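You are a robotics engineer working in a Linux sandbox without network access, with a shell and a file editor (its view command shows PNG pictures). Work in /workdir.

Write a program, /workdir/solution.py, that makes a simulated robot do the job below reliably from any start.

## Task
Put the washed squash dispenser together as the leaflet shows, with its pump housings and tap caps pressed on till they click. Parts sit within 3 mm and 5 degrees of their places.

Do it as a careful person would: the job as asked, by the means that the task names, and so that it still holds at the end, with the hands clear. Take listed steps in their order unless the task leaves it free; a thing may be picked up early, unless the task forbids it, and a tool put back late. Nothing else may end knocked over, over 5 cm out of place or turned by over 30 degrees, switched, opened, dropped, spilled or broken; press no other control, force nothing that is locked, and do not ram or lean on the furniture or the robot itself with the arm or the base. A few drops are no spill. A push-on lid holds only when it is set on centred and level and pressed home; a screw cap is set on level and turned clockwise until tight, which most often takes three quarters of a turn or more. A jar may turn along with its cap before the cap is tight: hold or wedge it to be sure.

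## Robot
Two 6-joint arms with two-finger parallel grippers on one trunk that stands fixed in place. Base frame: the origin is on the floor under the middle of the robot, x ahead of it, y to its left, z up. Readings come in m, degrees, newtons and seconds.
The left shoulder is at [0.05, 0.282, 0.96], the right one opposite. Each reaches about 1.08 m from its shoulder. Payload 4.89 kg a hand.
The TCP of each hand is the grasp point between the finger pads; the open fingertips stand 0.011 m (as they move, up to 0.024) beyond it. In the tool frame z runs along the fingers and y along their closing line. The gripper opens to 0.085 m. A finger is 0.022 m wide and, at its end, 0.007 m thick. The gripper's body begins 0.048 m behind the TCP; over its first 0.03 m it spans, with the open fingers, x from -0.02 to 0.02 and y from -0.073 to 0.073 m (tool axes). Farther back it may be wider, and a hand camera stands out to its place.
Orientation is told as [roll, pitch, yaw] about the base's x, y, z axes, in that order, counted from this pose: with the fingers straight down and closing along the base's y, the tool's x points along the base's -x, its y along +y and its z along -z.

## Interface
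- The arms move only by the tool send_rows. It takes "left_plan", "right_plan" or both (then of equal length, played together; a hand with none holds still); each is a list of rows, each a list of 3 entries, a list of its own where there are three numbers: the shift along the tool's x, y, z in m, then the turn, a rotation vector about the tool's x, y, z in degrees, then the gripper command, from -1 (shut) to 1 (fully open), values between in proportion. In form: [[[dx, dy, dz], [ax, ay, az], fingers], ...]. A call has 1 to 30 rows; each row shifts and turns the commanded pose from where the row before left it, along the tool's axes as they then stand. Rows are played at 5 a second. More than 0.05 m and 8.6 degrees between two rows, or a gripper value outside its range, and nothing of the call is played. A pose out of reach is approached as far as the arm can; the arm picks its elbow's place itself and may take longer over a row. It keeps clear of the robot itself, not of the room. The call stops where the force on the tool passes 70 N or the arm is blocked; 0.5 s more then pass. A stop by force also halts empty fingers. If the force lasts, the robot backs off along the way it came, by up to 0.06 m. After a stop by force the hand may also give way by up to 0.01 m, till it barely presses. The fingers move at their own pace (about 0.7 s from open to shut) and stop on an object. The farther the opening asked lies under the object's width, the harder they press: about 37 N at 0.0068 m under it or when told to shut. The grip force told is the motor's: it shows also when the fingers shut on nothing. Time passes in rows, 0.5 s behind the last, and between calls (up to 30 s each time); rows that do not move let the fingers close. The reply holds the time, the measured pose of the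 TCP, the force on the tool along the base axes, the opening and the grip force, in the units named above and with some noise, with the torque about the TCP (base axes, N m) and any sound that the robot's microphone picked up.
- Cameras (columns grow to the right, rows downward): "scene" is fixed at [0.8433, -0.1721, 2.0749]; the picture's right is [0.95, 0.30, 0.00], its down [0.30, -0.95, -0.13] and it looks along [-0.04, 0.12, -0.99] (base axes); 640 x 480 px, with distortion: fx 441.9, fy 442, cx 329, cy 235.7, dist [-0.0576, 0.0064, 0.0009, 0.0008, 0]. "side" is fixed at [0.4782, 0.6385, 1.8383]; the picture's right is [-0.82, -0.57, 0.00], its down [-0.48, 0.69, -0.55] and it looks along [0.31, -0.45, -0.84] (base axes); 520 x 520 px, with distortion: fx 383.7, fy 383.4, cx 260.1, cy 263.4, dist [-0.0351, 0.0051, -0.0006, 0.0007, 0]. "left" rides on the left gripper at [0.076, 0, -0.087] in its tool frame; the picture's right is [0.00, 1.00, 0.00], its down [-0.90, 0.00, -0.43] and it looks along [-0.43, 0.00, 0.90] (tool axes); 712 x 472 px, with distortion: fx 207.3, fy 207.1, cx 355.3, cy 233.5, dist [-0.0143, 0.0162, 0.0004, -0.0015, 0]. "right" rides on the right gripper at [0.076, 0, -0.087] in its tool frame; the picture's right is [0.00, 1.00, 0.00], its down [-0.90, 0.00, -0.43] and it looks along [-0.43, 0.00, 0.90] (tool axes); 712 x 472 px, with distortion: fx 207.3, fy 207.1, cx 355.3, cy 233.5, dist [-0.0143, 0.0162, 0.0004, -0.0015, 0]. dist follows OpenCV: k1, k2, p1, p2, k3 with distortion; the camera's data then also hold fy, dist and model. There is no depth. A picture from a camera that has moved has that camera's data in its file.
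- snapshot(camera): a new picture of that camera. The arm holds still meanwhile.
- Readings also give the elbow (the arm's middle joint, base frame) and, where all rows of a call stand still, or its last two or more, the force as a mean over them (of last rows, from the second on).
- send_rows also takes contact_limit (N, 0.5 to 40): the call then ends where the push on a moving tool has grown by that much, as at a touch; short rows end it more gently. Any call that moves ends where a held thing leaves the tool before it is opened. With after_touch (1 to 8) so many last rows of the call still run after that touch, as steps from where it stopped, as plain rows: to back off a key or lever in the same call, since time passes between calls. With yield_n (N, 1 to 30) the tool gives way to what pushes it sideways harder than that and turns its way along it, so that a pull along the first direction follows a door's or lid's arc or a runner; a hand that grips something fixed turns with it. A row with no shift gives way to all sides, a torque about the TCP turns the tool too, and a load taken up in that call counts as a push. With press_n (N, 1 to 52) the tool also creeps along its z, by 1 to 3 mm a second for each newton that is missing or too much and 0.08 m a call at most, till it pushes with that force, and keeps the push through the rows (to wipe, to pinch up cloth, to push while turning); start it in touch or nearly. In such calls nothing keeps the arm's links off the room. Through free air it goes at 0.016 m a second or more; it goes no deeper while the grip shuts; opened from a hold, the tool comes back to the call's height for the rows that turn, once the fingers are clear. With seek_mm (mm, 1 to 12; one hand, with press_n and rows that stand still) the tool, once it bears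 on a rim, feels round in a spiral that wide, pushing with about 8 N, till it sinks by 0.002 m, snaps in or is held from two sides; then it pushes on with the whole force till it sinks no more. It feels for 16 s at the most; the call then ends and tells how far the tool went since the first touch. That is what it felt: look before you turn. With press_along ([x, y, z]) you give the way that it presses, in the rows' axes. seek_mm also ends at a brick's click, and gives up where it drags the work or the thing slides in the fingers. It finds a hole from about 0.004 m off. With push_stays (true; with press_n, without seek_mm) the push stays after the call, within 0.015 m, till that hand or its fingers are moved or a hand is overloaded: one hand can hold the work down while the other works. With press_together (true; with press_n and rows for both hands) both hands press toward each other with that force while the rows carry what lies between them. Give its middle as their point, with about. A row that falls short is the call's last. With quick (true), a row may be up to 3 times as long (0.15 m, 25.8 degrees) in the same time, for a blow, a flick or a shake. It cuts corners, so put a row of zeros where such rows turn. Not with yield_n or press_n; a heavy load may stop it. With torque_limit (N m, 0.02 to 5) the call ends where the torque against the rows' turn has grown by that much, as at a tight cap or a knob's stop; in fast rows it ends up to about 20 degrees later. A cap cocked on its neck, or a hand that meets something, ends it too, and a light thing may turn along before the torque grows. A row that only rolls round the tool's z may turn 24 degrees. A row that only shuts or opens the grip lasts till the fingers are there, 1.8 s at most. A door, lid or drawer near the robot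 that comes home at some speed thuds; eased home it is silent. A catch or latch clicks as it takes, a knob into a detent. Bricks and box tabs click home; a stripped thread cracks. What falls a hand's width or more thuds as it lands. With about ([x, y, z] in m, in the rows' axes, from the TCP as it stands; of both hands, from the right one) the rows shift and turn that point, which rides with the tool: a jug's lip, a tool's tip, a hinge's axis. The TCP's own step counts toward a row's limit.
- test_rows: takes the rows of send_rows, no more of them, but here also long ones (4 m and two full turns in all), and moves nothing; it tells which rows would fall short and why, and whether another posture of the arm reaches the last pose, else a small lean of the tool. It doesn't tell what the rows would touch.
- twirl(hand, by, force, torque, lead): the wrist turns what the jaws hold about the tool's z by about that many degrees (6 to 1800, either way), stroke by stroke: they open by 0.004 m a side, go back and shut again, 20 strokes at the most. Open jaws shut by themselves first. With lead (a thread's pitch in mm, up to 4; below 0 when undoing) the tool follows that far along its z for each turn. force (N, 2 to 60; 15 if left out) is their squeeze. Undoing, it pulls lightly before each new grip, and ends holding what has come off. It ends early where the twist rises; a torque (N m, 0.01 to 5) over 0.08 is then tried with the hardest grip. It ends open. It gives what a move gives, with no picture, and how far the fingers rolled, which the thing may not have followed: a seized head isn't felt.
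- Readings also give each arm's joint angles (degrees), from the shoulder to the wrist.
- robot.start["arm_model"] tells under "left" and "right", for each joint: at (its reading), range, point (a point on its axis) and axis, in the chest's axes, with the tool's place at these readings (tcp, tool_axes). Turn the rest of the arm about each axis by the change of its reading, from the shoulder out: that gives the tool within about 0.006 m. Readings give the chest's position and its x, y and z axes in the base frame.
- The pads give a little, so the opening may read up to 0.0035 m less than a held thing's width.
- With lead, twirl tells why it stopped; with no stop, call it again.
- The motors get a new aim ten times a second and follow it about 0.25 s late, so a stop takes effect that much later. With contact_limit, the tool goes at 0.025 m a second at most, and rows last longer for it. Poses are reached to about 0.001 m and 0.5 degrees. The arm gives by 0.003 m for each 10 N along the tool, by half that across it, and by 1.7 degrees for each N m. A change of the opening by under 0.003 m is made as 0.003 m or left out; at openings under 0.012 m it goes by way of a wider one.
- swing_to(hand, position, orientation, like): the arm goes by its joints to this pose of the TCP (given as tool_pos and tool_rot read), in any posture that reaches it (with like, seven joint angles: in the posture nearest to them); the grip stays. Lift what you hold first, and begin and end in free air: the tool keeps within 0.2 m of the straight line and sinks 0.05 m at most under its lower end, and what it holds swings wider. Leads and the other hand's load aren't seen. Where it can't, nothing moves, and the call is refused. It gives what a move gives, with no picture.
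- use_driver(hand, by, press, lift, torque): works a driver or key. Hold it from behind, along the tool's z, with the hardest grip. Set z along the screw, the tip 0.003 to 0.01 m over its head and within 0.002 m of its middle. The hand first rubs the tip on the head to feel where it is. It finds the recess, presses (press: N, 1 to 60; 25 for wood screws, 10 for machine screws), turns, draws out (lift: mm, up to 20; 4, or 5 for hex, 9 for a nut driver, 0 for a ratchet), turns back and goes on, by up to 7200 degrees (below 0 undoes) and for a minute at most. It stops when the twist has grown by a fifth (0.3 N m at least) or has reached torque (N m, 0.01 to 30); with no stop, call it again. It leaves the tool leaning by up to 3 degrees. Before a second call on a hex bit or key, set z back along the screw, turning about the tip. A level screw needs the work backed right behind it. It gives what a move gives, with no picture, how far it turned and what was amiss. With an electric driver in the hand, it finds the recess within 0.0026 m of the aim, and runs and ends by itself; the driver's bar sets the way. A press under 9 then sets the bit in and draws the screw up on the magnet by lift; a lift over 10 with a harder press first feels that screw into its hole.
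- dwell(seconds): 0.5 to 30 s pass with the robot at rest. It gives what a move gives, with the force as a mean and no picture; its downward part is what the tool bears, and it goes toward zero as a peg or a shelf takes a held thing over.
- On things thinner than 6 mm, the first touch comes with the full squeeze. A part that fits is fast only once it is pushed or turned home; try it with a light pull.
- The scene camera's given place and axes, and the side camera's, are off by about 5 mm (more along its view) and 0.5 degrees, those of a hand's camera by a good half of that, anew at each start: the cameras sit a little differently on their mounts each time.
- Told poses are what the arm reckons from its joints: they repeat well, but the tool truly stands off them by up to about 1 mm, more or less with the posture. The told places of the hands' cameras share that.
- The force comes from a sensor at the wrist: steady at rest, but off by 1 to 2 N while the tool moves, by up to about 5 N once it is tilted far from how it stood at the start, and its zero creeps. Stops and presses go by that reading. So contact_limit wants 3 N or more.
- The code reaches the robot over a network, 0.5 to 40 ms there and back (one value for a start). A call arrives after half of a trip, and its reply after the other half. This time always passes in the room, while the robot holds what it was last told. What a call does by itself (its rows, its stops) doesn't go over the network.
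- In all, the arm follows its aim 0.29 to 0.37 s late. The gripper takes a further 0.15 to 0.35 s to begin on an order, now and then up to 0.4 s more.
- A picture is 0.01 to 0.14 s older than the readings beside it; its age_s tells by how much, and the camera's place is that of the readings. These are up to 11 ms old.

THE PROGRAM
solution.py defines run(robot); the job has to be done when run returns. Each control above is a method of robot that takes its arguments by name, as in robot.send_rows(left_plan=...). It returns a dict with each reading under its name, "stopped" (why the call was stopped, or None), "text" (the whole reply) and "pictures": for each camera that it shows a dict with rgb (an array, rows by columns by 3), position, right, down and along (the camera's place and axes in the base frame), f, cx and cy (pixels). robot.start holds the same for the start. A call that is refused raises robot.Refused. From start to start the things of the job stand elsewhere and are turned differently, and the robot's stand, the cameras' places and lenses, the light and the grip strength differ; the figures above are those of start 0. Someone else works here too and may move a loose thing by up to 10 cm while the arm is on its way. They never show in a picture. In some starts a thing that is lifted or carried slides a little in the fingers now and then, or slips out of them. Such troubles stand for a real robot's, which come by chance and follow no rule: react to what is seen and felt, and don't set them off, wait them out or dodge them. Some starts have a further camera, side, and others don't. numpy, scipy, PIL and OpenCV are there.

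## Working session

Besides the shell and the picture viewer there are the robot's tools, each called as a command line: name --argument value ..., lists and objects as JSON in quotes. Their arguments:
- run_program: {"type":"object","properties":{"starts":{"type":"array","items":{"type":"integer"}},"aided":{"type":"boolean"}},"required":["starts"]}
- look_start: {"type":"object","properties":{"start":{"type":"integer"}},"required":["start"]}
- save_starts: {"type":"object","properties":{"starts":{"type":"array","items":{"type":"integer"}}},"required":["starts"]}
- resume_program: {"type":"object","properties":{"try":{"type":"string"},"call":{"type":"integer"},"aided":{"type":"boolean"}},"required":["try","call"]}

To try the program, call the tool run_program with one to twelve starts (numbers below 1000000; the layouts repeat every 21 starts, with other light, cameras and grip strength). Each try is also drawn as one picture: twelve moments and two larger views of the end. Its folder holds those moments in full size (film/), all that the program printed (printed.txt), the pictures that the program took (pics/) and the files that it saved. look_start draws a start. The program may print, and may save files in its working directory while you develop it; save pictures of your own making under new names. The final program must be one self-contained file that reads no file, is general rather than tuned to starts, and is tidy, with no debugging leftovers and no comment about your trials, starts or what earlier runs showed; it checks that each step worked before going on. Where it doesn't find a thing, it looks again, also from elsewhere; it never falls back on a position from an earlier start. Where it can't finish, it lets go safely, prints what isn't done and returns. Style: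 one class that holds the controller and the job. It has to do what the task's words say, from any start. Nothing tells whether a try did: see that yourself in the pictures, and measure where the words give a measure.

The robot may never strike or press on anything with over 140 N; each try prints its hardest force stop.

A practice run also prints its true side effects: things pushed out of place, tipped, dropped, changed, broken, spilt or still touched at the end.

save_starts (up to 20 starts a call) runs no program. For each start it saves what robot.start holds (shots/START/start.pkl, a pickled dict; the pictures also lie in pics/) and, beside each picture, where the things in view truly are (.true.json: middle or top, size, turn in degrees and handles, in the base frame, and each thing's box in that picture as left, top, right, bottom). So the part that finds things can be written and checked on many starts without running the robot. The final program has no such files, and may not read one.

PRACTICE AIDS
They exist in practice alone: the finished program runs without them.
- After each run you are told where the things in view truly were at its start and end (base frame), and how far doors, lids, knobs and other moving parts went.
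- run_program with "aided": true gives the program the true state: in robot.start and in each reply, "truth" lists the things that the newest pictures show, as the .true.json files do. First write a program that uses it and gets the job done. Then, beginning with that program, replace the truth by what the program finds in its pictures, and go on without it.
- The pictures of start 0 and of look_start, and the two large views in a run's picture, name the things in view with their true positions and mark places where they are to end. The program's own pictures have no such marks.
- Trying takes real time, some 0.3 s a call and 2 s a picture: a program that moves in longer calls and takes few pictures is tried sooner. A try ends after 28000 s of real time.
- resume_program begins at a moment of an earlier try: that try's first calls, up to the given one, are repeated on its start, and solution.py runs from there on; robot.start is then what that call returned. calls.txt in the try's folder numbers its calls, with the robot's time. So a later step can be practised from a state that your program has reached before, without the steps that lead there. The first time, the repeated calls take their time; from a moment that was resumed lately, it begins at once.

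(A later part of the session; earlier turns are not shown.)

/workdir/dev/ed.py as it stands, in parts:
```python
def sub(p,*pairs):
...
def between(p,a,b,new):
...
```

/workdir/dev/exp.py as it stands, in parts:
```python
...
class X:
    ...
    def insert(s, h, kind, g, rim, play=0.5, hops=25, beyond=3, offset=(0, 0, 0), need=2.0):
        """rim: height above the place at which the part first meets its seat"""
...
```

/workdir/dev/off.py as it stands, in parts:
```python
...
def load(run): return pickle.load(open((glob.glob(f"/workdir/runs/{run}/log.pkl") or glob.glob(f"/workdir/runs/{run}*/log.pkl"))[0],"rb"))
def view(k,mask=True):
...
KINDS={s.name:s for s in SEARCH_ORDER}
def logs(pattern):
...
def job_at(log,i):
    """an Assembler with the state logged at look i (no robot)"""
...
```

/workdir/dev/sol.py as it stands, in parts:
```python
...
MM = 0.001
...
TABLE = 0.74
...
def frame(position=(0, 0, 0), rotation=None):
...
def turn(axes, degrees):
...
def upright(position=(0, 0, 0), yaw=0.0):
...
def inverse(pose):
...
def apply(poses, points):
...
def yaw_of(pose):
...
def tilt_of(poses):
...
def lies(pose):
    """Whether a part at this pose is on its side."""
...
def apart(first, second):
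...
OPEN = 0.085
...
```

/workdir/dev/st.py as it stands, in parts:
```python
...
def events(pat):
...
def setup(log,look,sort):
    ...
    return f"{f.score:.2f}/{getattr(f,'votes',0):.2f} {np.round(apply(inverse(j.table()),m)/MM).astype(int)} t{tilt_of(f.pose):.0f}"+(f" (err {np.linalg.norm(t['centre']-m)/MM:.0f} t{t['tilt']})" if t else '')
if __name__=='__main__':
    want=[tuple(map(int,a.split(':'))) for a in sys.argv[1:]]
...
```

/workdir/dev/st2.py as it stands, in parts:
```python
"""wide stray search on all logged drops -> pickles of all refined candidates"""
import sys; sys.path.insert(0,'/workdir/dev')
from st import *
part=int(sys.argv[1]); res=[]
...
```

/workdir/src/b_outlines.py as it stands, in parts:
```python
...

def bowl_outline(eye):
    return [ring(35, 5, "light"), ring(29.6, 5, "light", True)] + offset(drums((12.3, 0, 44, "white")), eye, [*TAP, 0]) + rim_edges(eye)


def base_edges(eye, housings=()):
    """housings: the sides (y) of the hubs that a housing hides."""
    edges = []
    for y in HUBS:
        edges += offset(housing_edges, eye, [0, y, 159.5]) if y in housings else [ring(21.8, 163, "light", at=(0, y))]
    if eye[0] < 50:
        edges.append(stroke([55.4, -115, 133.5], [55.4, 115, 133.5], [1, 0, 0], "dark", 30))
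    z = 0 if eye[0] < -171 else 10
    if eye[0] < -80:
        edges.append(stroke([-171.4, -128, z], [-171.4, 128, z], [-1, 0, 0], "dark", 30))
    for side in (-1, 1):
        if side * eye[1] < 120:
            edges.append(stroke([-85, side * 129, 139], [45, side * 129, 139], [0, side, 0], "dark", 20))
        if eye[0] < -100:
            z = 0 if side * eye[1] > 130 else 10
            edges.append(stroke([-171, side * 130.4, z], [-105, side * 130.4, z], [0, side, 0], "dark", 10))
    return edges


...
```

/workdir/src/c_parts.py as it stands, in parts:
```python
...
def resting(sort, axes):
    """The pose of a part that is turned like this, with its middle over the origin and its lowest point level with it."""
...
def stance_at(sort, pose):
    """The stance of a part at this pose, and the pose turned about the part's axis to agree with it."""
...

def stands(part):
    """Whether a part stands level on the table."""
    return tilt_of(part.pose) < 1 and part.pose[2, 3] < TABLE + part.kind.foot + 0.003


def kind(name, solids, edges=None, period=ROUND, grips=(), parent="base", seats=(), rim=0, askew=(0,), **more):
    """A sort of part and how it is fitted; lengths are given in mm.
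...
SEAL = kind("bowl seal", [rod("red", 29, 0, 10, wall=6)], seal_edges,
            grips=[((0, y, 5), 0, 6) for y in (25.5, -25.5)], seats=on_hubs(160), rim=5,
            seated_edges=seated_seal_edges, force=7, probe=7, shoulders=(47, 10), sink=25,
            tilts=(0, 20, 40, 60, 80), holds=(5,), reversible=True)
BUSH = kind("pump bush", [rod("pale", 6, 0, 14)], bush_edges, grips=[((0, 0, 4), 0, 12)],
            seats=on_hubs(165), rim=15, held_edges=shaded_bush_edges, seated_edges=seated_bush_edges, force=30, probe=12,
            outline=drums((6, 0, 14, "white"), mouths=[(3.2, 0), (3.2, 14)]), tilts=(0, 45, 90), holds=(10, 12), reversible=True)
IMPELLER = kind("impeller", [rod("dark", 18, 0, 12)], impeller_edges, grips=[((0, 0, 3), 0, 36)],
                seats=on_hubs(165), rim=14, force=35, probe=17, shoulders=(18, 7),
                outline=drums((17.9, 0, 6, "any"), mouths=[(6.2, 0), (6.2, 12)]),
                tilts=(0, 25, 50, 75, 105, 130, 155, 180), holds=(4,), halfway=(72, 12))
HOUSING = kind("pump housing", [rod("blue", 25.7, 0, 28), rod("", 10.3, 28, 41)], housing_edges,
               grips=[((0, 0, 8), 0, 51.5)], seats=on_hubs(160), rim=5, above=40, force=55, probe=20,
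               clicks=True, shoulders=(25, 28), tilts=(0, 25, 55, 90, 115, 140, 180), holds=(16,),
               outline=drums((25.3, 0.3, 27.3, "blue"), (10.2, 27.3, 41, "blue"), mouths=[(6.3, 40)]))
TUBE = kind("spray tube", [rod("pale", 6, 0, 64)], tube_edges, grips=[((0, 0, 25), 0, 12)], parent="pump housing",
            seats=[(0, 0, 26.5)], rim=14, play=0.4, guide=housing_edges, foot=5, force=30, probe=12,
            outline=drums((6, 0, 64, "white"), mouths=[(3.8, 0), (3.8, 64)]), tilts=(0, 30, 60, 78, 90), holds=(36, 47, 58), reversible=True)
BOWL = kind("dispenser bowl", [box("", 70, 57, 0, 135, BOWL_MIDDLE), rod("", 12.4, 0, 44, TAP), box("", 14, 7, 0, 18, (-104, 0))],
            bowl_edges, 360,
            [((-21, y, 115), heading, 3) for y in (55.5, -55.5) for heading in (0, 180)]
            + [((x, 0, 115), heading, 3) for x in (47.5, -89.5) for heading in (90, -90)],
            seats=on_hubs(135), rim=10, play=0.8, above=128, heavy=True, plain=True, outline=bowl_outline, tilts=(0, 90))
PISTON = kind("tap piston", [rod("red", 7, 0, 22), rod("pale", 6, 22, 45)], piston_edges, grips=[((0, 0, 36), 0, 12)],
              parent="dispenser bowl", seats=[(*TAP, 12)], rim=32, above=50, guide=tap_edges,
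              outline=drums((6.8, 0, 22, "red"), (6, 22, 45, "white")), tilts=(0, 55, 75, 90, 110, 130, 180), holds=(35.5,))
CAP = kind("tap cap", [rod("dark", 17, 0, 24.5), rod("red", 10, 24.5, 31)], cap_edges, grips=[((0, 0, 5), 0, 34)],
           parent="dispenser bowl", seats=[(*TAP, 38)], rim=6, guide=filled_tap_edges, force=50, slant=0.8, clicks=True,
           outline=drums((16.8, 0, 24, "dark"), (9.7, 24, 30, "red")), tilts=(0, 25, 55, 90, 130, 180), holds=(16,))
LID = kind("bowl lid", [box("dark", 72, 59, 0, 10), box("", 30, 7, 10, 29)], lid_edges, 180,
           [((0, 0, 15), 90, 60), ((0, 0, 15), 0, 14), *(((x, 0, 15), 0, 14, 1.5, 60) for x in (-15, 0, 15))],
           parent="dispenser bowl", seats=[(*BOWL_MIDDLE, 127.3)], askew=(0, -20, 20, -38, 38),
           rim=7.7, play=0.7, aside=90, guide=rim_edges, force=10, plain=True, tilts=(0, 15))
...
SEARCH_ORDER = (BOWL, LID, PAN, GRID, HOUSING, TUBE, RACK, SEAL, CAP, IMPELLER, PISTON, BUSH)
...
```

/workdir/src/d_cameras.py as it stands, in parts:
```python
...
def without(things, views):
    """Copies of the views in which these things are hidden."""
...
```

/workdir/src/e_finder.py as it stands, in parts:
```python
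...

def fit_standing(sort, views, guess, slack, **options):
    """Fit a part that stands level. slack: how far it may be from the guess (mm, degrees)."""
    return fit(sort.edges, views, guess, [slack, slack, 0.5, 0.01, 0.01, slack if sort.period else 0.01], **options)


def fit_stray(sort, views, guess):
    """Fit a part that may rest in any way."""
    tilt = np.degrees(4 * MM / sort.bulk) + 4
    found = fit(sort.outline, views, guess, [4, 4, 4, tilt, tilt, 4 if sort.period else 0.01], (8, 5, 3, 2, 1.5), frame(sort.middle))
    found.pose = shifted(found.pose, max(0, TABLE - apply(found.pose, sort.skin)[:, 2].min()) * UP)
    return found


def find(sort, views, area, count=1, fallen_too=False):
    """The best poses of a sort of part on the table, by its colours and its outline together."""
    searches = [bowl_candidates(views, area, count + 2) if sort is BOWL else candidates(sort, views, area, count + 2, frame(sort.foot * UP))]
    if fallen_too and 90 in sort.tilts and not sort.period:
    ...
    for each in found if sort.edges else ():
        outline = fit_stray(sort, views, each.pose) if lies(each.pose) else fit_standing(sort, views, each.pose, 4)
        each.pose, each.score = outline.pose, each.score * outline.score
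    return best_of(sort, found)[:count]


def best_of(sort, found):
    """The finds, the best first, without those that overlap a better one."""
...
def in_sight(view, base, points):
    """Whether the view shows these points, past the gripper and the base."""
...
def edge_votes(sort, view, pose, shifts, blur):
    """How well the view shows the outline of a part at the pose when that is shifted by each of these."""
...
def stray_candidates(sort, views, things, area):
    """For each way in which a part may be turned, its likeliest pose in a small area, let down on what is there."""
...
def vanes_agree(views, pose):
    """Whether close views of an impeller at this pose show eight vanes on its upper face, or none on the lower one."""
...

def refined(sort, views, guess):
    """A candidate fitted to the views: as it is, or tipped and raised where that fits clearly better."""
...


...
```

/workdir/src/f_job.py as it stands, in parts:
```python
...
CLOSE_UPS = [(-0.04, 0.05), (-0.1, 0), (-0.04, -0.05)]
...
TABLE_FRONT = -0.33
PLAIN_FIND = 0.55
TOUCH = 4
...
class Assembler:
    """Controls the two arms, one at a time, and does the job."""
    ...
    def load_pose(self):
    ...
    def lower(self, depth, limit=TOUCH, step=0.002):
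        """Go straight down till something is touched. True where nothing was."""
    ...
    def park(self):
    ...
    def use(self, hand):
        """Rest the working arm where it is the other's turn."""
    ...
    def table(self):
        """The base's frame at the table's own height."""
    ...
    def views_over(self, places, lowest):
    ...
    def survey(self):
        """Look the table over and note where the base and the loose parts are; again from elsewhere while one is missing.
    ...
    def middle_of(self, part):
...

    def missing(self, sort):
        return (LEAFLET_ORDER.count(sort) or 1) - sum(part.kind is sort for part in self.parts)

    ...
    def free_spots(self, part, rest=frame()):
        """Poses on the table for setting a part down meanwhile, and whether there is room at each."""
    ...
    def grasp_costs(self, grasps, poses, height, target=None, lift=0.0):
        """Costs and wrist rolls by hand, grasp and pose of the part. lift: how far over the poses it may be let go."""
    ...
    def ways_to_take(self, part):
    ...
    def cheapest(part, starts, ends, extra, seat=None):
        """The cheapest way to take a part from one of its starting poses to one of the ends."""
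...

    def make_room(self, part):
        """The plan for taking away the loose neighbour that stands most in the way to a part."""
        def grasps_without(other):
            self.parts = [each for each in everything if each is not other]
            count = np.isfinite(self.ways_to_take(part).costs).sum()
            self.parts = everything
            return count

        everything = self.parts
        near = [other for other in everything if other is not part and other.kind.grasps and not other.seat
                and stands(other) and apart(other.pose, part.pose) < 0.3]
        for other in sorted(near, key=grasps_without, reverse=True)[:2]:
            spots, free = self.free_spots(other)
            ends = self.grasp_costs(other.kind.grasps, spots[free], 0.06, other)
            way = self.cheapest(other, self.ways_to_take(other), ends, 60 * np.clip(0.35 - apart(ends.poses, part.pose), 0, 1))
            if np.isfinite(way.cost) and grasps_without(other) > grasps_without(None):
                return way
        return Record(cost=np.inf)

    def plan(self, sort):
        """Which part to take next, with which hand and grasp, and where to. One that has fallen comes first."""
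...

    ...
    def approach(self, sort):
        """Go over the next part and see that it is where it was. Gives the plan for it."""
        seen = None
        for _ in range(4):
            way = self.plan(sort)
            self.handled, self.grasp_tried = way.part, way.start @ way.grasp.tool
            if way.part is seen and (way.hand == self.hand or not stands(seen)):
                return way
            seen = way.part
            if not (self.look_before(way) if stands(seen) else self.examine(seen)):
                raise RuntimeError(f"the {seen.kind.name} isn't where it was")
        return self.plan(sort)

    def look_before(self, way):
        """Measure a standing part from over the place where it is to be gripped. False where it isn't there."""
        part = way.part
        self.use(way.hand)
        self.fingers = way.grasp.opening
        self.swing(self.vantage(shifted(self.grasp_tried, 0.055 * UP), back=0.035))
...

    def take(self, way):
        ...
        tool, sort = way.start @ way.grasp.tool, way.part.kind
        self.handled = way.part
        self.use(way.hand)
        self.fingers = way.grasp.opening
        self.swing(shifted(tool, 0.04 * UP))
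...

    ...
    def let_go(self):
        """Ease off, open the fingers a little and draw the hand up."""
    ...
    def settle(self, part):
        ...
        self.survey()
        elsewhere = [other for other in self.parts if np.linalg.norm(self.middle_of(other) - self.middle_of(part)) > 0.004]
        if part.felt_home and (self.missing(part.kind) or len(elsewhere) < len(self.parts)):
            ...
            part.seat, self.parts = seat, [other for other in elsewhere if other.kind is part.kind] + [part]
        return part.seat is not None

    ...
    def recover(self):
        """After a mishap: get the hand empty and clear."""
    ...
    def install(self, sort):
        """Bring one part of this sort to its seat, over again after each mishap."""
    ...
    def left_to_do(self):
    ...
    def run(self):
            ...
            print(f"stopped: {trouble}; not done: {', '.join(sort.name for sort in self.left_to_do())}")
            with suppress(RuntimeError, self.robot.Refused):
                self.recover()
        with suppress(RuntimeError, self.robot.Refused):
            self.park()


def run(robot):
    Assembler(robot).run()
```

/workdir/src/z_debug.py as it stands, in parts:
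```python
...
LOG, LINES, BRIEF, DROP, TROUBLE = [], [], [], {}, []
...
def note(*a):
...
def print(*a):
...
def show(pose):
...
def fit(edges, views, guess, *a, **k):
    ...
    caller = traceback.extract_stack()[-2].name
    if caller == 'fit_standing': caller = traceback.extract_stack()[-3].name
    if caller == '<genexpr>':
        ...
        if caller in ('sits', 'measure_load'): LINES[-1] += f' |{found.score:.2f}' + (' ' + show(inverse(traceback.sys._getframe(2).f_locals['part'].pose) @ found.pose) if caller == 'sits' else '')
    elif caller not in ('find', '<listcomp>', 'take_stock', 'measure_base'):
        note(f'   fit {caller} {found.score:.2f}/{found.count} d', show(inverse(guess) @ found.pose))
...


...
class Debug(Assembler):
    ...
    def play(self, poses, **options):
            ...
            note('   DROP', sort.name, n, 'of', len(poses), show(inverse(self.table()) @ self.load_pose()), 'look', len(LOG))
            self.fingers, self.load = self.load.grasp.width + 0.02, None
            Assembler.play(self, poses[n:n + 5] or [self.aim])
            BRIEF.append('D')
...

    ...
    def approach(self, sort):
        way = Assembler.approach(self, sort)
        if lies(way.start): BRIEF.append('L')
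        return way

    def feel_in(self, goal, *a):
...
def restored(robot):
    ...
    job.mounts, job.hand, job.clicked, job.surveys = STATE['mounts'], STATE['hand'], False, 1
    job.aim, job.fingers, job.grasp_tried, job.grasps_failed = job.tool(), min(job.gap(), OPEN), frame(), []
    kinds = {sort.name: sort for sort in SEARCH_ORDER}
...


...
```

```bash
cd /workdir && cat > /tmp/e3.py <<'EOF'
import sys; sys.path.insert(0,'/workdir/dev')
from ed import *
F='/workdir/src/f_job.py'; Z='/workdir/src/z_debug.py'
between(F,'        elsewhere = [other for other','        return part.seat is not None','''        rest = [other for other in self.parts
                if other.kind is not part.kind or np.linalg.norm(self.middle_of(other) - self.middle_of(part)) > 0.004]
        if part.felt_home and (self.missing(part.kind) or len(rest) < len(self.parts)):
            print(f"the {part.kind.name} was felt to go home and lies nowhere else")
            part.seat, self.parts = seat, [*rest, part]
''')
between(F,'        seen = None\n        for _ in range(4)','    def look_before','''        seen = None
        for looks_left in range(4, -1, -1):
            way = self.plan(sort)
            self.handled, self.grasp_tried = way.part, way.start @ way.grasp.tool
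            if not looks_left or way.part is seen and (way.hand == self.hand or not stands(seen)):
                return way
            seen = way.part
            if not (self.look_before(way) if stands(seen) else self.examine(seen)):
                raise RuntimeError(f"the {seen.kind.name} isn't where it was")

''')
sub(F,'''        self.handled = way.part
        self.use(way.hand)
''','''        self.use(way.hand)
''')
between(F,'    def make_room','    def plan(self','''    def make_room(self, part):
        """The plan for taking away the loose neighbour that stands most in the way to a part."""
        def hindrance(other):
            self.parts = [each for each in everything if each is not other]
            return np.isfinite(self.ways_to_take(part).costs).sum() - apart(other.pose, part.pose)

        everything, way = self.parts, Record(cost=np.inf)
        near = [other for other in everything if other is not part and other.kind.grasps and stands(other)
                and not other.seat and apart(other.pose, part.pose) < 0.25]
        near.sort(key=hindrance)
        self.parts = everything
        while near and np.isinf(way.cost):
            other = near.pop()
            spots, free = self.free_spots(other)
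            ends = self.grasp_costs(other.kind.grasps, spots[free], 0.06, other)
            way = self.cheapest(other, self.ways_to_take(other), ends, 60 * np.clip(0.35 - apart(ends.poses, part.pose), 0, 1))
        return way

''')
sub(F,'''            with suppress(RuntimeError, self.robot.Refused):
                self.recover()
        with suppress(RuntimeError, self.robot.Refused):
            self.park()
''','''            with suppress(RuntimeError, self.robot.Refused):
                self.recover()
        with suppress(RuntimeError, self.robot.Refused):
            if self.load:
                self.lower(0.3, step=0.005)
                self.let_go()
            self.park()
''')
sub(Z,'''        if lies(way.start): BRIEF.append('L')
        return way
''','''        if not stands(way.part): BRIEF.append('L')
        return way

    def examine(self, part):
        note('   examine', part.kind.name, show(inverse(self.table()) @ part.pose), 'look', len(LOG))
        r = Assembler.examine(self, part)
        near = [t for t in self.truth or [] if t['name'] == part.kind.name]
        mid = apply(part.pose, part.kind.middle)
        t = min(near, key=lambda t: np.linalg.norm(t['centre'] - mid)) if near else None
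        note('   examined', r, show(inverse(self.table()) @ part.pose), f'tilt {tilt_of(part.pose):.0f}', t and f"truth-est {(t['centre'] - mid) / MM} tilt {t['tilt']}")
        return r

    def strays(self, part, views, tiles=0):
        t = time.time()
        r = Assembler.strays(self, part, views, tiles)
        note('   strays', part.kind.name, tiles, f'{time.time()-t:.0f}s', ' | '.join(f"{f.score:.2f} {apply(inverse(self.table()) @ f.pose, part.kind.middle)/MM} t{tilt_of(f.pose):.0f}" for f in r[:3]))
        return r
''',
"""            self.fingers, self.load = self.load.grasp.width + 0.02, None
""","""            self.load.part.pose = self.load_pose()
            self.fingers, self.load = self.load.grasp.width + 0.02, None
""",
"""    job.aim, job.fingers, job.grasp_tried,""","""    job.handled = None
    job.aim, job.fingers, job.grasp_tried,""",
"elif caller not in ('find', ","elif caller not in ('find', 'refined', 'fit_stray', ")
EOF
python3 /tmp/e3.py; ./build.sh; cat > /tmp/z.py <<'EOF'
import sys; sys.path.insert(0,'/workdir/dev')
from off import *
from collections import defaultdict
z=defaultdict(list)
for run,log in logs('026_*'):
    for k in log[::5]:
        for n,p,s in k['parts']:
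            if not s and tilt_of(p)<45: z[n].append((p[2,3]-TABLE-KINDS[n].foot)/MM)
for n in z: print(n,np.percentile(z[n],[0,1,50,99,100]))
EOF
python3 /tmp/z.py; pgrep -f st2.py
```

```text
dispenser bowl [-1.8 -1.8 -0.7  0.2  0.2]
bowl lid [ -2.2  -2.2  -0.9   0.6 262.8]
drip pan [-2.1 -2.1 -1.2  0.8  0.9]
drip grid [-0.3 -0.3  0.2  0.8  0.8]
pump housing [-1.  -1.  -0.4  0.6  0.6]
spray tube [-1.  -1.  -0.4  0.1  0.1]
rack [-0. -0. -0.  0.  0.]
bowl seal [-1.5 -1.5 -0.6  0.6  0.6]
tap cap [-1.5 -1.5 -0.2  1.1  1.4]
impeller [-1.  -1.   0.   1.3  1.3]
tap piston [-0.7 -0.6 -0.   0.4  0.5]
pump bush [-1.3 -1.  -0.3  0.1  0.3]
8975
8977
```

```bash
cd /workdir && sleep 240; cat > dev/st3.py <<'EOF'
import sys; sys.path.insert(0,'/workdir/dev')
from off import *
res=sum((pickle.load(open(f'/tmp/st2_{p}.pkl','rb')) for p in (0,1)),[])
for run,look,name,t,found,ts,table in sorted(res,key=lambda r:r[2]):
    sort=KINDS[name]
    def err(f):
        m=apply(f[4],sort.middle); return min([np.linalg.norm(t['centre']-m) for t in ts] or [9])
    true=[f for f in found if err(f)<0.006]; false=[f for f in found if err(f)>0.015]
    def say(fs):
        if not fs: return '-'.ljust(30)
        f=max(fs,key=lambda f:f[0]*f[1]); return f"{f[0]:.2f} {f[1]:.2f} {f[2]:.2f} {'L' if f[3] else 'F'} t{tilt_of(f[4]):.0f} z{(apply(f[4],sort.middle)[2]-TABLE)/MM:.0f}".ljust(30)
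    f=max(true,key=lambda f:f[0]*f[1]) if true else None
    tt=min(ts,key=lambda t:np.linalg.norm(t['centre']-apply(f[4],sort.middle)))['tilt'] if f else [t['tilt'] for t in ts]
    print(f"{run}:{look}".ljust(7),name.split()[-1][:4],f'{t:2.0f}s',say(true),str(tt).ljust(8),say(false))
EOF
python3 dev/st3.py; pgrep -f st2.py; cat /tmp/st2_*.txt
```

```text
22:272  lid 10s 0.79 0.73 0.59 F t1 z16        0        0.34 0.21 0.25 L t0 z15       
23:257  lid 10s 0.88 0.84 0.54 F t0 z15        0        0.35 0.37 0.55 L t0 z15       
26:283  lid  9s 0.91 0.86 0.59 F t0 z15        0        0.47 0.50 0.31 L t0 z14       
22:256  lid  9s 0.97 0.78 0.53 F t0 z15        0        0.47 0.46 0.57 L t0 z15       
23:273  lid  8s 0.96 0.81 0.36 L t0 z284       0        0.53 0.49 0.37 F t22 z305     
26:267  lid 10s 0.91 0.89 0.63 F t1 z15        0        0.26 0.34 0.28 F t1 z15       
22:65   seal 19s 0.94 0.94 0.46 F t1 z5         0        0.32 0.33 0.21 F t74 z58      
22:84   seal 22s -                              [0, 0]   0.20 0.23 0.25 L t60 z56      
25:22   seal 20s 0.88 0.98 0.53 F t1 z6         0        0.24 0.33 0.18 L t60 z28      
26:31   seal 18s 0.80 0.92 0.41 F t3 z7         0        0.30 0.43 0.18 F t88 z29      
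21:38   seal 16s 0.84 0.87 0.51 F t1 z5         0        0.31 0.39 0.39 L t80 z29      
22:32   seal 16s 0.97 0.98 0.49 F t1 z5         0        0.47 0.47 0.38 F t55 z26      
22:75   seal 19s 0.97 0.97 0.44 F t1 z5         0        0.28 0.33 0.22 F t73 z29      
23:57   seal 16s 0.98 0.98 0.57 F t1 z6         0        0.29 0.42 0.36 L t80 z29      
25:38   seal 21s 0.93 0.80 0.45 F t1 z5         180      0.28 0.37 0.17 F t72 z73      
21:16   grid 17s 0.39 0.59 0.63 L t0 z15        0        0.47 0.32 0.32 L t20 z23      
22:16   grid 15s 0.56 0.77 0.70 L t0 z15        0        0.45 0.39 0.34 L t20 z23      
23:26   grid 17s 0.65 0.62 0.63 L t0 z16        0        0.49 0.40 0.27 L t0 z15       
23:115  impe 25s 0.92 0.78 0.54 F t2 z7         0        0.67 0.30 0.25 F t67 z55      
25:66   impe 25s 0.70 0.51 0.43 L t180 z6       180      0.51 0.27 0.26 F t125 z50     
22:138  impe 25s -                              []       0.72 0.63 0.48 F t1 z10       
23:131  impe 23s 0.90 0.76 0.51 F t3 z7         0        0.61 0.32 0.21 F t106 z44     
26:95   impe 22s 0.85 0.58 0.37 F t1 z6         0        0.43 0.38 0.21 L t75 z19      
21:62   bush  9s 0.61 0.72 0.34 F t75 z8        90       0.46 0.43 0.31 F t93 z38      
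22:116  bush  7s -                              []       0.68 0.54 0.39 L t0 z7        
23:73   bush  7s 0.93 0.87 0.44 F t2 z141       0        0.81 0.79 0.37 L t90 z6       
26:73   bush  8s 0.68 0.46 0.39 F t25 z9        0        0.56 0.58 0.27 F t87 z44      
21:80   bush  7s 0.65 0.64 0.50 F t88 z6        90       0.56 0.52 0.34 F t96 z40      
22:100  bush  8s 0.74 0.54 0.33 F t3 z7         180      0.51 0.39 0.32 F t23 z39      
23:99   bush  7s 0.72 0.56 0.44 F t3 z7         0        0.16 0.41 0.36 L t90 z6       
26:53   bush  9s 0.72 0.81 0.61 F t96 z7        90       0.09 0.29 0.26 L t90 z6       
21:120  hous 22s -                              []       0.65 0.94 0.80 L t0 z21       
22:154  hous 22s -                              []       0.28 0.25 0.32 L t115 z60     
21:136  hous 17s -                              []       0.70 0.87 0.71 L t0 z20       
25:97   hous 20s -                              [0]      0.86 0.94 0.69 L t140 z22     
21:160  tube  9s 0.73 0.63 0.31 L t90 z6        90       0.74 0.60 0.52 F t51 z25      
23:159  tube  9s -                              [0, 0]   0.43 0.41 0.29 F t18 z165     
26:129  tube 11s -                              [0, 90]  0.86 0.34 0.26 L t60 z21      
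26:247  cap 18s -                              []       0.94 0.84 0.54 F t91 z17      
23:231  cap 20s -                              []       0.96 0.94 0.78 L t180 z15     
26:221  cap 19s -                              []       0.48 0.37 0.31 F t122 z139    
21:216  pist 21s 0.75 0.84 0.61 F t93 z7        92       0.41 0.39 0.33 L t110 z13     
22:224  pist 26s 0.70 0.83 0.46 F t86 z9        92       0.40 0.47 0.39 L t90 z7       
26:201  pist 26s 0.77 0.85 0.61 F t94 z8        92       0.42 0.38 0.39 L t90 z7       
21:198  pist 21s 0.77 0.84 0.44 F t91 z7        92       0.38 0.39 0.26 F t105 z12     
21:227  pist 23s -                              [92, 0]  0.15 0.20 0.21 L t75 z40      
22:206  pist 27s 0.66 0.80 0.36 F t96 z8        92       0.27 0.43 0.42 L t90 z7       
26:161  pist 24s 0.70 0.69 0.57 F t97 z9        92       0.50 0.56 0.44 L t130 z19     
8975
8977
```

```bash
cd /workdir && pkill -f st2.py; cat > /tmp/e4.py <<'EOF'
import sys; sys.path.insert(0,'/workdir/dev')
from ed import *
F='/workdir/src/f_job.py'; E='/workdir/src/e_finder.py'; Z='/workdir/src/z_debug.py'; C='/workdir/src/c_parts.py'; B='/workdir/src/b_outlines.py'
between(E,'def refined(',None,'''def rated(sort, views, found):
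    """A fit with its score lowered where the edges are faint or point the wrong way, or an impeller's face disagrees."""
    votes = np.mean([edge_votes(sort, view, found.pose, np.zeros((1, 3)), 0.7) for view in views] or [0])
    return Record(pose=found.pose, score=found.score * votes * (sort is not IMPELLER or vanes_agree(views, found.pose)))


def find_stray(sort, views, things, guess, tiles=0):
    """The best poses of a part that rests in any way on the table or on the things, of which the base is the first.
    It is sought at the guess and so many tiles round it."""
    half, found = 0.035 + sort.bulk / 4, []
    for shift in product(range(-tiles, tiles + 1), repeat=2):
        middle = apply(guess, sort.middle) + things[0].pose[:3, :2] @ shift * 2 * half
        area = Record(pose=frame([*middle[:2], TABLE], things[0].pose[:3, :3]), half=(half, half))
        found += sorted(stray_candidates(sort, views, things, area), key=lambda each: -each.score)[:12 if tiles else 30]
    fits = []
    for pose in [guess] + [each.pose for each in sorted(found, key=lambda each: -each.score)[:50]]:
        showing = [view for view in views if in_sight(view, things[0], apply(pose, [sort.middle]))]
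        fits.append(rated(sort, showing, fit_stray(sort, showing, pose)))
    return best_of(sort, fits)


def levelled(sort, views, found):
    """The find made to stand on the table where the views bear that out about as well."""
    pose = stance_at(sort, found.pose)[1]
    level = upright([*pose[:2, 3], np.clip(pose[2, 3], TABLE, TABLE + sort.foot)], yaw_of(pose))
    off = np.abs(apply(level, sort.skin) - apply(pose, sort.skin))[:, 2].max()
    level = rated(sort, views, fit_standing(sort, views, level, 3))
    return Record(pose=level.pose, score=max(level.score, found.score)) if off < 0.0035 or level.score > 0.9 * found.score else found
''')
between(F,'    def strays(self','    def missing(self','''    def strays(self, part, views, tiles=0):
        """The likely poses of a part near its last known place, in whatever way it rests there."""
        others = [other for other in self.parts if other is not part]
        views = without([other for other in others if not other.seat or other.kind is part.kind], views)
        things = [other for other in others if part.kind is LID or BOWL.name not in (other.kind.name, other.kind.parent)]
        return [levelled(part.kind, views, found) for found in find_stray(part.kind, views, [self.base, *things], part.pose, tiles)[:3]]

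    def examine(self, part):
        """Look closely at a loose part from three sides and note how it rests. Where it isn't there, it is struck off."""
        middle = apply(inverse(self.table()), middle_of(part))
        best = self.strays(part, self.views_over(middle[:2] + CLOSE_UPS, middle[2] + part.kind.bulk + 0.075))[0]
        if best.score > PLAIN_FIND:
            part.pose = best.pose
        else:
            self.parts = [other for other in self.parts if other is not part]
        return best.score > PLAIN_FIND

    def seek(self, lost, views, tiles):
        """Search round the place where a part was lost and examine what looks like it. Gives a list of what was found."""
        for found in self.strays(lost, views, tiles):
            self.parts.append(Record(kind=lost.kind, pose=found.pose, seat=None))
            if self.examine(self.parts[-1]):
                return self.parts[-1:]
        return []

''')
sub(F,'PLAIN_FIND = 0.55','PLAIN_FIND = 0.3','''        rest = [other for other in self.parts
                if other.kind is not part.kind or np.linalg.norm(self.middle_of(other) - self.middle_of(part)) > 0.004]
''','''        rest = [other for other in self.parts if other.kind is not part.kind or np.linalg.norm(middle_of(other) - middle_of(part)) > 0.004]
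''')
sub(C,'def stands(part):','''def middle_of(part):
    return apply(part.pose, part.kind.middle)


def stands(part):''',', outline=bowl_outline, tilts=(0, 90))',')')
between(B,'def bowl_outline(','def base_edges','')
sub(Z,"elif caller not in ('find', 'refined', 'fit_stray', ","elif caller not in ('find', 'levelled', 'fit_stray', ")
EOF
python3 /tmp/e4.py; ./build.sh; cat > /tmp/x.py <<'EOF'
import sys; sys.path.insert(0,'/workdir/dev')
from off import *
# examine on close-ups that were logged for lying parts, and on approach views of standing parts
import collections
seen=collections.Counter()
for run,log in logs('027_*'):
    for i,k in enumerate(log):
        if 'approach' in k['tag'] and 'views_over' in k['tag'] and i+2<len(log) and all('views_over' in log[i+d]['tag'] and 'approach' in log[i+d]['tag'] for d in (1,2)) and not ('views_over' in log[i-1]['tag'] and 'approach' in log[i-1]['tag']):
            j=job_at(log,i); ps=[p for p in j.parts if not p.seat and lies(p.pose)]
            p=min(ps,key=lambda p:apart(p.pose,log[i+1]['tool']))
            if seen[p.kind.name]>3: continue
            seen[p.kind.name]+=1; t=time.time()
            r=j.strays(p,[view(x) for x in log[i:i+3]])
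            ts=[t for t in log[i+1]['truth'] if t['name']==p.kind.name]
            print(run[9:],i,p.kind.name,f'{time.time()-t:.0f}s',' | '.join(f"{f.score:.2f} t{tilt_of(f.pose):.0f} err {min([np.linalg.norm(t['centre']-apply(f.pose,p.kind.middle)) for t in ts] or [0])/MM:.1f}" for f in r),flush=True)
EOF
timeout 500 python3 /tmp/x.py
```

```text
21 76 pump bush 1s 0.68 t94 err 1.0
21 96 pump bush 1s 0.68 t79 err 2.2
21 174 spray tube 1s 0.78 t86 err 2.5 | 0.02 t88 err 40.4
21 212 tap piston 3s 0.65 t92 err 2.7
21 224 tap piston 3s 0.68 t88 err 1.2
21 235 tap piston 3s 0.72 t89 err 0.6
22 168 pump housing 2s 0.67 t89 err 0.0
22 220 tap piston 3s 0.68 t87 err 1.4
25 111 pump housing 2s 0.89 t138 err 0.0
25 122 pump housing 2s 0.89 t138 err 310.7
25 133 pump housing 2s 0.87 t138 err 310.6
26 67 pump bush 1s 0.73 t88 err 0.9
26 137 spray tube 1s 0.08 t90 err 39.8
26 255 tap cap 2s 0.76 t89 err 0.0
28 94 pump bush 1s 0.82 t94 err 0.7
28 164 spray tube 1s 0.69 t92 err 1.3 | 0.02 t89 err 37.1
28 176 spray tube 1s 0.60 t94 err 2.1 | 0.00 t89 err 57.2
28 274 tap cap 2s 0.71 t90 err 0.0
31 377 tap cap 2s 0.80 t90 err 0.0
```

```bash
cd /workdir && cat > /tmp/e5.py <<'EOF'
import sys; sys.path.insert(0,'/workdir/dev')
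from ed import *
F='/workdir/src/f_job.py'; E='/workdir/src/e_finder.py'; Z='/workdir/src/z_debug.py'
between(E,'def fit_standing(','def fit_stray(','''def fit_resting(sort, views, guess, slack, **options):
    """Fit a part that rests squarely on the table. slack: how far it may be from the guess (mm, degrees)."""
    yaw = slack if sort.period else np.degrees(slack * MM / sort.bulk) if lies(guess) else 0.01
    return fit(sort.outline if lies(guess) else sort.edges, views, guess, [slack, slack, 0.5, 0.01, 0.01, yaw],
               pivot=inverse(guess) @ frame(apply(guess, sort.middle)), **options)


''')
sub(E,'fit_stray(sort, views, each.pose) if lies(each.pose) else fit_standing(sort, views, each.pose, 4)','fit_resting(sort, views, each.pose, 4)')
between(E,'def levelled(',None,'''def squared(sort, views, found):
    """The find made to rest squarely on the table where the views bear that out about as well."""
    pose = stance_at(sort, found.pose)[1]
    tilt = 0 if sort.period else 90 * round(tilt_of(pose) / 90)
    place = [*apply(pose, sort.middle)[:2], TABLE + np.clip(pose[2, 3] - TABLE, 0, sort.foot * (tilt == 0))]
    square = upright(place, np.degrees(np.arctan2(-pose[0, 1], pose[1, 1]))) @ resting(sort, turn("y", tilt))
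    near = np.abs(apply(square, sort.skin) - apply(pose, sort.skin))[:, 2].max() < 0.0035
    square = rated(sort, views, fit_resting(sort, views, square, 3))
    return Record(pose=square.pose, score=max(square.score, found.score)) if near or square.score > 0.9 * found.score else found
''')
sub(F,'levelled(','squared(','fit_standing(','fit_resting(')
sub(Z,"'levelled'","'squared'","'fit_standing'","'fit_resting'")
EOF
python3 /tmp/e5.py; ./build.sh; timeout 500 python3 /tmp/x.py; python3 - <<'EOF'
import sys; sys.path.insert(0,'/workdir/dev')
from off import *
for s in SEARCH_ORDER: print(s.name, s.middle/MM, round(s.bulk/MM))
EOF
```

```text
21 76 pump bush 1s 0.68 t90 err 0.8
21 96 pump bush 1s 0.68 t90 err 1.1
21 174 spray tube 1s 0.78 t90 err 0.7 | 0.02 t90 err 40.5
21 212 tap piston 2s 0.65 t90 err 2.7
21 224 tap piston 2s 0.68 t90 err 1.0
21 235 tap piston 2s 0.72 t90 err 0.6
22 168 pump housing 2s 0.68 t90 err 0.0
22 220 tap piston 2s 0.68 t90 err 0.9
25 111 pump housing 2s 0.89 t138 err 0.0
25 122 pump housing 2s 0.89 t138 err 310.7
25 133 pump housing 2s 0.87 t138 err 310.6
26 67 pump bush 1s 0.73 t90 err 0.9
26 137 spray tube 1s 0.08 t90 err 39.5
26 255 tap cap 2s 0.76 t90 err 0.0
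28 94 pump bush 1s 0.82 t90 err 0.3
28 164 spray tube 1s 0.69 t90 err 1.3 | 0.02 t90 err 37.0
28 176 spray tube 1s 0.60 t90 err 0.8 | 0.00 t90 err 57.2
28 274 tap cap 2s 0.71 t90 err 0.0
31 377 tap cap 2s 0.80 t90 err 0.0
dispenser bowl [-21.    0.   67.5] 137
bowl lid [ 0.   0.  14.5] 94
drip pan [ 0.  0. 11.] 109
drip grid [ 0.   0.  15.5] 104
pump housing [ 0.   0.  20.5] 33
spray tube [ 0.  0. 32.] 33
rack [ 0.  0. 10.] 55
bowl seal [0. 0. 5.] 29
tap cap [ 0.   0.  15.5] 23
impeller [0. 0. 6.] 19
tap piston [ 0.   0.  22.5] 24
pump bush [0. 0. 7.] 9
```

```bash
cd /workdir && cat > dev/feas.py <<'EOF'
"""feasibility of plans for strays at made-up poses"""
import sys; sys.path.insert(0,'/workdir/dev')
from off import *
def state(log,sort):
    i=[i for i,k in enumerate(log) if 'take' in k['tag'].split('/') and k['load'][0]==sort.name][-1]
    j=job_at(log,i); part=j.load.part; j.load=None; j.handled=None; j.fingers=OPEN
    return j,part
def put(j,part,x,y,z,tilt,yaw):
    part.pose=j.table()@upright([x*MM,y*MM,z*MM],yaw)@resting(part.kind,turn('y',tilt))
def chain(j,part):
    out=[]
    for _ in range(5):
        try: way=j.plan(part.kind)
        except RuntimeError as e: return out+['FAIL']
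        a,b=way.start@way.grasp.tool,way.end@way.grasp.tool
        out.append(f"{'' if way.part is part else way.part.kind.name}{way.cost:.0f}:{180-tilt_of(a):.0f}>{180-tilt_of(b):.0f}")
        if way.seat: return out
        way.part.pose=way.end
        if part.kind is IMPELLER and tilt_of(way.end)>1: way.part.pose=upright([*way.end[:2,3],TABLE])
    return out+['LONG']
if __name__=='__main__':
    cases=[(IMPELLER,-230,200,0,180),(CAP,-230,-200,0,180),(HOUSING,-220,60,0,138),(HOUSING,-220,60,0,180),(SEAL,-60,0,142,5),(SEAL,-60,100,135,0),(BUSH,-70,30,135,0),(BUSH,-70,70,135,90),(BUSH,30,20,135,90),(IMPELLER,-65,40,135,180),
           (HOUSING,-132,40,33,0),(HOUSING,-132,40,33,90),(TUBE,-70,60,135,90),(TUBE,-132,60,33,90),(PISTON,-132,60,33,90),(PISTON,-132,63,33,0),(CAP,-132,63,33,0),(CAP,-132,63,33,90),(CAP,-132,63,33,180),(CAP,-190,63,0,90),(BUSH,-180,63,0,90),(BUSH,-132,63,33,90),(SEAL,-190,63,0,20),(BUSH,-40,140,0,90),(IMPELLER,-40,152,0,0)]
    for run in sys.argv[1:]:
        log=load(run)
        for sort,x,y,z,tilt in cases:
            res=[];t=time.time()
            for yaw in (0,50,90,200) if tilt%180 else (0,):
                j,part=state(log,sort); put(j,part,x,y,z,tilt,yaw); res.append(' '.join(chain(j,part)))
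            print(sort.name.split()[-1][:4],x,y,z,tilt,f'{time.time()-t:.0f}s',' | '.join(res),flush=True)
EOF
ls runs | grep 026; timeout 550 python3 dev/feas.py 026_start1_
```

```text
026_start10
026_start11
026_start13
026_start14
026_start15
026_start18
026_start19
026_start2
026_start3
026_start4
026_start7
026_start9Traceback (most recent call last):
  File "/workdir/dev/feas.py", line 25, in <module>
    log=load(run)
  File "/workdir/dev/off.py", line 7, in load
    def load(run): return pickle.load(open((glob.glob(f"/workdir/runs/{run}/log.pkl") or glob.glob(f"/workdir/runs/{run}*/log.pkl"))[0],"rb"))
                                           ~~~~~~~~~~~~~~~~~~~~~~~~~~~~~~~~~~~~~~~~~~~~~~~~~~~~~~~~~~~~~~~~~~~~~~~~~~~~~~~~~~~~~~~~~^^^
IndexError: list index out of range
```

```bash
cd /workdir && timeout 570 python3 dev/feas.py 026_start2
```

```text
impe -230 200 0 180 2s 23:55>53 3:40>40
cap -230 -200 0 180 5s 16:40>50 6:40>50 2:40>40
hous -220 60 0 138 12s 17:32>16 7:40>50 1:40>40 | 16:40>8 7:40>50 2:40>40 | 16:40>8 7:40>50 2:40>40 | 16:40>8 7:40>50 3:40>40
hous -220 60 0 180 3s 16:40>50 7:40>50 2:40>40
seal -60 0 142 5 3s 9:38>40 5:40>40 | 9:36>40 6:40>40 | 9:39>40 6:40>40 | 9:45>40 6:40>40
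seal -60 100 135 0 1s 10:40>40 6:40>40
bush -70 30 135 0 1s 8:40>40 4:40>40
bush -70 70 135 90 5s 13:48>42 3:40>40 | 12:48>42 4:40>40 | 12:48>42 3:40>40 | 12:48>42 3:40>40
bush 30 20 135 90 34s 31:32>32 12:48>42 3:40>40 | 30:32>32 12:48>42 3:40>40 | 19:24>66 3:40>40 | 29:32>32 12:48>42 3:40>40
impe -65 40 135 180 2s 24:55>53 3:40>40
hous -132 40 33 0 1s 8:40>40 1:40>40
hous -132 40 33 90 14s 16:40>40 7:40>50 1:40>40 | 18:48>48 7:40>50 2:40>40 | 19:40>40 7:40>50 2:40>40 | 8:40>50 3:40>40
tube -70 60 135 90 8s 7:40>50 1:40>40 | 7:40>50 2:40>40 | 7:40>50 2:40>40 | 7:40>50 1:40>40
tube -132 60 33 90 8s 8:40>50 1:40>40 | 8:40>50 1:40>40 | 12:48>42 2:40>40 | 8:40>50 1:40>40
pist -132 60 33 90 18s 26:55>55 8:40>50 1:40>40 | 27:55>55 8:40>50 1:40>40 | 14:48>42 1:40>40 | 11:48>42 1:40>40
pist -132 63 33 0 2s 5:40>40 1:40>40
cap -132 63 33 0 2s 9:55>55 2:40>40
cap -132 63 33 90 27s 18:55>55 7:40>50 1:40>40 | 18:55>55 6:40>50 1:40>40 | 22:55>55 7:40>50 2:40>40 | 8:55>35 1:40>40
cap -132 63 33 180 6s 17:55>35 6:40>50 2:40>40
cap -190 63 0 90 26s 16:32>32 7:40>50 2:40>40 | 24:48>48 6:40>50 1:40>40 | 20:32>32 7:40>50 2:40>40 | 9:48>42 1:40>40
bush -180 63 0 90 69s 17:55>35 3:40>40 | pump housing1:40>40 impeller2:40>40 FAIL | pump housing1:40>40 impeller2:40>40 FAIL | 17:55>35 3:40>40
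bush -132 63 33 90 13s 14:48>42 3:40>40 | 14:48>42 4:40>40 | 18:55>35 3:40>40 | 14:48>42 3:40>40
seal -190 63 0 20 5s 12:40>60 5:40>40 | 11:40>60 5:40>40 | 10:40>20 6:40>40 | 10:40>20 6:40>40
bush -40 140 0 90 129s pump housing1:40>40 dispenser bowl7:32>32 FAIL | pump housing1:40>40 dispenser bowl6:32>32 FAIL | dispenser bowl12:32>32 dispenser bowl12:32>32 dispenser bowl12:32>32 dispenser bowl12:32>32 dispenser bowl12:32>32 LONG | pump housing1:40>40 dispenser bowl6:32>32 FAIL
impe -40 152 0 0 5s dispenser bowl13:32>32 dispenser bowl13:32>32 dispenser bowl13:32>32 dispenser bowl13:32>32 dispenser bowl13:32>32 LONG
```

```bash
cd /workdir && cat > /tmp/e6.py <<'EOF'
import sys; sys.path.insert(0,'/workdir/dev')
from ed import *
F='/workdir/src/f_job.py'
between(F,'    def make_room','    def plan(self','''    def make_room(self, part):
        """The plan for taking away the loose neighbour that stands most in the way to a part."""
        def grasps_without(*others):
            everything, self.parts = self.parts, [each for each in self.parts if all(each is not other for other in others)]
            count, self.parts = np.isfinite(self.ways_to_take(part).costs).sum(), everything
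            return count

        near = [other for other in self.parts if other is not part and other.kind.grasps and stands(other) and apart(other.pose, part.pose) < 0.25]
        near.sort(key=lambda other: apart(other.pose, part.pose) - grasps_without(other))
        for other in near if grasps_without(*near) > grasps_without() else ():
            spots, free = self.free_spots(other)
            ends = self.grasp_costs(other.kind.grasps, spots[free], 0.06, other)
            way = self.cheapest(other, self.ways_to_take(other), ends, 200 * np.clip(0.35 - apart(ends.poses, part.pose), 0, 1))
            if np.isfinite(way.cost):
                return way
        return Record(cost=np.inf)

''')
EOF
python3 /tmp/e6.py; cat > dev/rs.py <<'EOF'
"""rs.py RUN LOOK [n]: resume program for the survey after a drop logged at that look; installs n parts."""
import sys,pickle,base64,subprocess,re
subprocess.run('/workdir/build.sh',check=True)
sys.path.insert(0,'/workdir/dev')
from st import *
run,i=sys.argv[1],int(sys.argv[2]); n=int(sys.argv[3]) if len(sys.argv)>3 else 1
(_,log,look,sort,pos),=[e for e in events(run) if e[0]==run and e[2]==i]
j,_=setup(log,look,sort); k=log[i]
parts=[(p.kind.name,p.pose,bool(p.seat)) for p in j.parts]+[(sort.name,j.table()@frame(pos),False)]
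state=dict(mounts=k['mounts'],hand=k['hand'],base=k['base'],parts=parts,load=None,call=k['call']-1)
open('/workdir/solution.py','a').write(f"""
import base64
STATE = pickle.loads(base64.b64decode({base64.b64encode(pickle.dumps(state))!r}))
def experiment(job):
    job.handled = job.parts[-1]
    job.survey()
    for sort in job.left_to_do()[:{n}]: job.install(sort)
""")
print(run,'call',k['call']-1,sort.name,pos/MM)
EOF
sed -i 's/ and not other.seat$//' /dev/null; python3 - <<'EOF'
import sys; sys.path.insert(0,'/workdir/dev')
from ed import *
sub('/workdir/src/c_parts.py','return tilt_of(part.pose) < 1 and','return not part.seat and tilt_of(part.pose) < 1 and')
EOF
python3 dev/rs.py 027_start39 32
```

```text
027_start39 call 113 bowl seal [-64.6 115.6 169. ]sed: couldn't edit /dev/null: not a regular file
```

resume_program --try "027_start39" --call 113 --aided true

```text
start 39: the program ran to its end; ended at 467 s after 105 calls; force stops 0; side effects: none; picture: runs/028_start39/film.png
truly, at the start (base frame, m): drip pan middle [0.658, -0.067, 0.751], turned -76.0 degrees; drip grid middle [0.633, 0.242, 0.755], turned -91.0 degrees; bowl seal middle [0.758, 0.461, 0.745], turned -6.0 degrees; pump bush middle [0.713, -0.217, 0.747], turned -9.0 degrees; impeller middle [0.737, -0.32, 0.746], turned -124.0 degrees; spray tube middle [0.643, -0.454, 0.777], turned -78.0 degrees; dispenser bowl middle [0.926, 0.179, 0.808], turned -97.0 degrees; tap piston middle [0.715, -0.436, 0.762], turned 107.0 degrees; bowl lid middle [0.892, 0.374, 0.755], turned -16.0 degrees; bowl seal middle [0.764, 0.351, 0.745], turned 179.0 degrees; pump bush middle [0.637, -0.388, 0.747], turned -40.0 degrees; impeller middle [0.636, -0.281, 0.746], turned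 -131.0 degrees; spray tube middle [0.654, -0.503, 0.777], turned -78.0 degrees; dispenser bowl middle [0.972, -0.302, 0.808], turned -70.0 degrees; tap piston middle [0.73, -0.401, 0.762], turned -165.0 degrees; bowl lid middle [0.932, -0.494, 0.755], turned -115.0 degrees
truly, at the end (base frame, m): drip pan middle [0.768, -0.05, 0.763], turned -90.0 degrees; drip grid middle [0.767, -0.051, 0.771], turned 90.0 degrees; bowl seal middle [0.758, 0.461, 0.745], turned -6.0 degrees; pump bush middle [0.713, -0.217, 0.747], turned -9.0 degrees; impeller middle [0.737, -0.32, 0.746], turned -124.0 degrees; spray tube middle [0.643, -0.454, 0.777], turned -78.0 degrees; dispenser bowl middle [0.926, 0.179, 0.808], turned -97.0 degrees; tap piston middle [0.715, -0.436, 0.762], turned 107.0 degrees; bowl lid middle [0.892, 0.374, 0.755], turned -16.0 degrees; bowl seal middle [0.9, -0.114, 0.88], turned 138.0 degrees; pump bush middle [0.637, -0.388, 0.747], turned -40.0 degrees; impeller middle [0.636, -0.281, 0.746], turned -131.0 degrees; spray tube middle [0.654, -0.503, 0.777], turned -78.0 degrees; dispenser bowl middle [0.972, -0.302, 0.808], turned -70.0 degrees; tap piston middle [0.73, -0.401, 0.762], turned -165.0 degrees; bowl lid middle [0.932, -0.494, 0.755], turned -115.0 degrees
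L seal 207s
```

```bash
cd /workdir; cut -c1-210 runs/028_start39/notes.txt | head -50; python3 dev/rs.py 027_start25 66
```

```text
   find dispenser bowl 0.70@1014,-285,20 0.61@972,174,-7
   find bowl lid 0.94@932,-493,155 0.83@893,374,74
   find pump housing 0.72@808,-265,-0 0.57@748,170,-0
   find spray tube 0.69@654,-502,-0 0.62@643,-453,-0
   find rack 0.73@647,-478,11
   find bowl seal 0.64@759,462,-0
   find tap cap 0.89@742,-535,-0 0.88@672,95,-0
   find impeller 0.90@737,-319,-0 0.88@636,-281,-0
   find tap piston 0.54@730,-401,-0 0.51@715,-435,-0
   find pump bush 0.72@714,-216,-0 0.69@637,-387,-0
   find bowl seal 0.00@884,231,-0
   strays bowl seal 1 15s 0.66 [-51.4 104.8 143.6] t7 | 0.14 [-97.2  38.2 113.2] t99 | 0.09 [ -2.2  63.2 164.8] t11
   examine bowl seal [-51.5 105.4 138.6] [ -7.2 -0.4 -178.6] look 8
   look 8 
   look 9 
   look 10 
   strays bowl seal 0 2s 0.93 [-51.9 104.3 143.8] t10
   examined True [-52. 105.1 138.9] [ -6.  7.9 -124.1] tilt 10 truth-est [-0.4 -0.1  0.2] tilt 7
== #137 t=320 bowl seal right cost 9.6 lean 33 w6 from [823.4  39.4 907.7] roll -104 to [ 863.3 -600.6  770.8] roll -105 SETDOWN 0.9s
   examine bowl seal [-52. 105.1 138.9] [ -6.  7.9 -124.1] look 11
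   look 11 
   look 12 
   look 13 
   strays bowl seal 0 2s 0.94 [-51.8 104.3 143.7] t9
   examined True [-52. 105. 138.7] [8.7 2. 0.2] tilt 9 truth-est [-0.4 -0.1  0.3] tilt 7
== #143 t=328 bowl seal right cost 9.4 lean 33 w6 from [824.1  39.8 908.5] roll -104 to [ 863.3 -600.6  770.8] roll -105 SETDOWN 0.9s
   route 42 rows 0.8s
   grip 5.5 41.4N
   look 14 truth-est [ 0. -1. -5.] tilt 7 yaw 0
   fit fitted 0.98/57 d [ 0.7 0. -0.2] [-0.1 -0.1 0. ]
   lower #152 touch  F [-0.3 -0.8  0.7]
   examine bowl seal [ -10. -560. 0.] [ 0. 0. -90.] look 15
   look 15 
   look 16 
   look 17 
   strays bowl seal 0 2s 0.81 [  -9.6 -559.7    4.2] t0
   examined True [ -9.6 -559.7 -0.8] [ -0. 0. -22.3] tilt 0 truth-est [-0.2 -0.   0.8] tilt 0
== #163 t=382 bowl seal right cost 5.1 lean 40 w6 from [ 862.8 -616.5  770. ] roll -148 to [ 882.1 -133.9  930.8] roll -150  0.2s
   look 18 
   fit look_before 0.99/99 d [ 0.4 -0.4 -0.2] [0. 0. 0.]
== #165 t=386 bowl seal right cost 5.1 lean 40 w6 from [ 862.5 -615.1  769.8] roll -143 to [ 878.8 -130.5  930.8] roll -139  0.2s
   route 28 rows 0.5s
   grip 6.0 41.6N
   look 19 truth-est [-1.  1.  1.] tilt 0 yaw 0
   fit fitted 1.00/59 d [ 0.2 0.1 -0. ] [-0.1 0.2 -0. ]
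   look 20 truth-est [-0. -0.  1.] tilt 0 yaw 0
   fit fitted 0.98/58 d [ 0.3 -0.1 0.1] [0. 0.1 0. ]
   look 21 truth-est [-1. -0.  0.] tilt 0 yaw 0
   fit fitted 0.97/57 d [0. 0. 0.] [-0. 0. -0.]
   fit line_up 0.99/314 d [ 0.7 -0.3 -0.3] [0. 0. 0.1]
027_start25 call 311 impeller [-114.6 -179.5  140. ]
```

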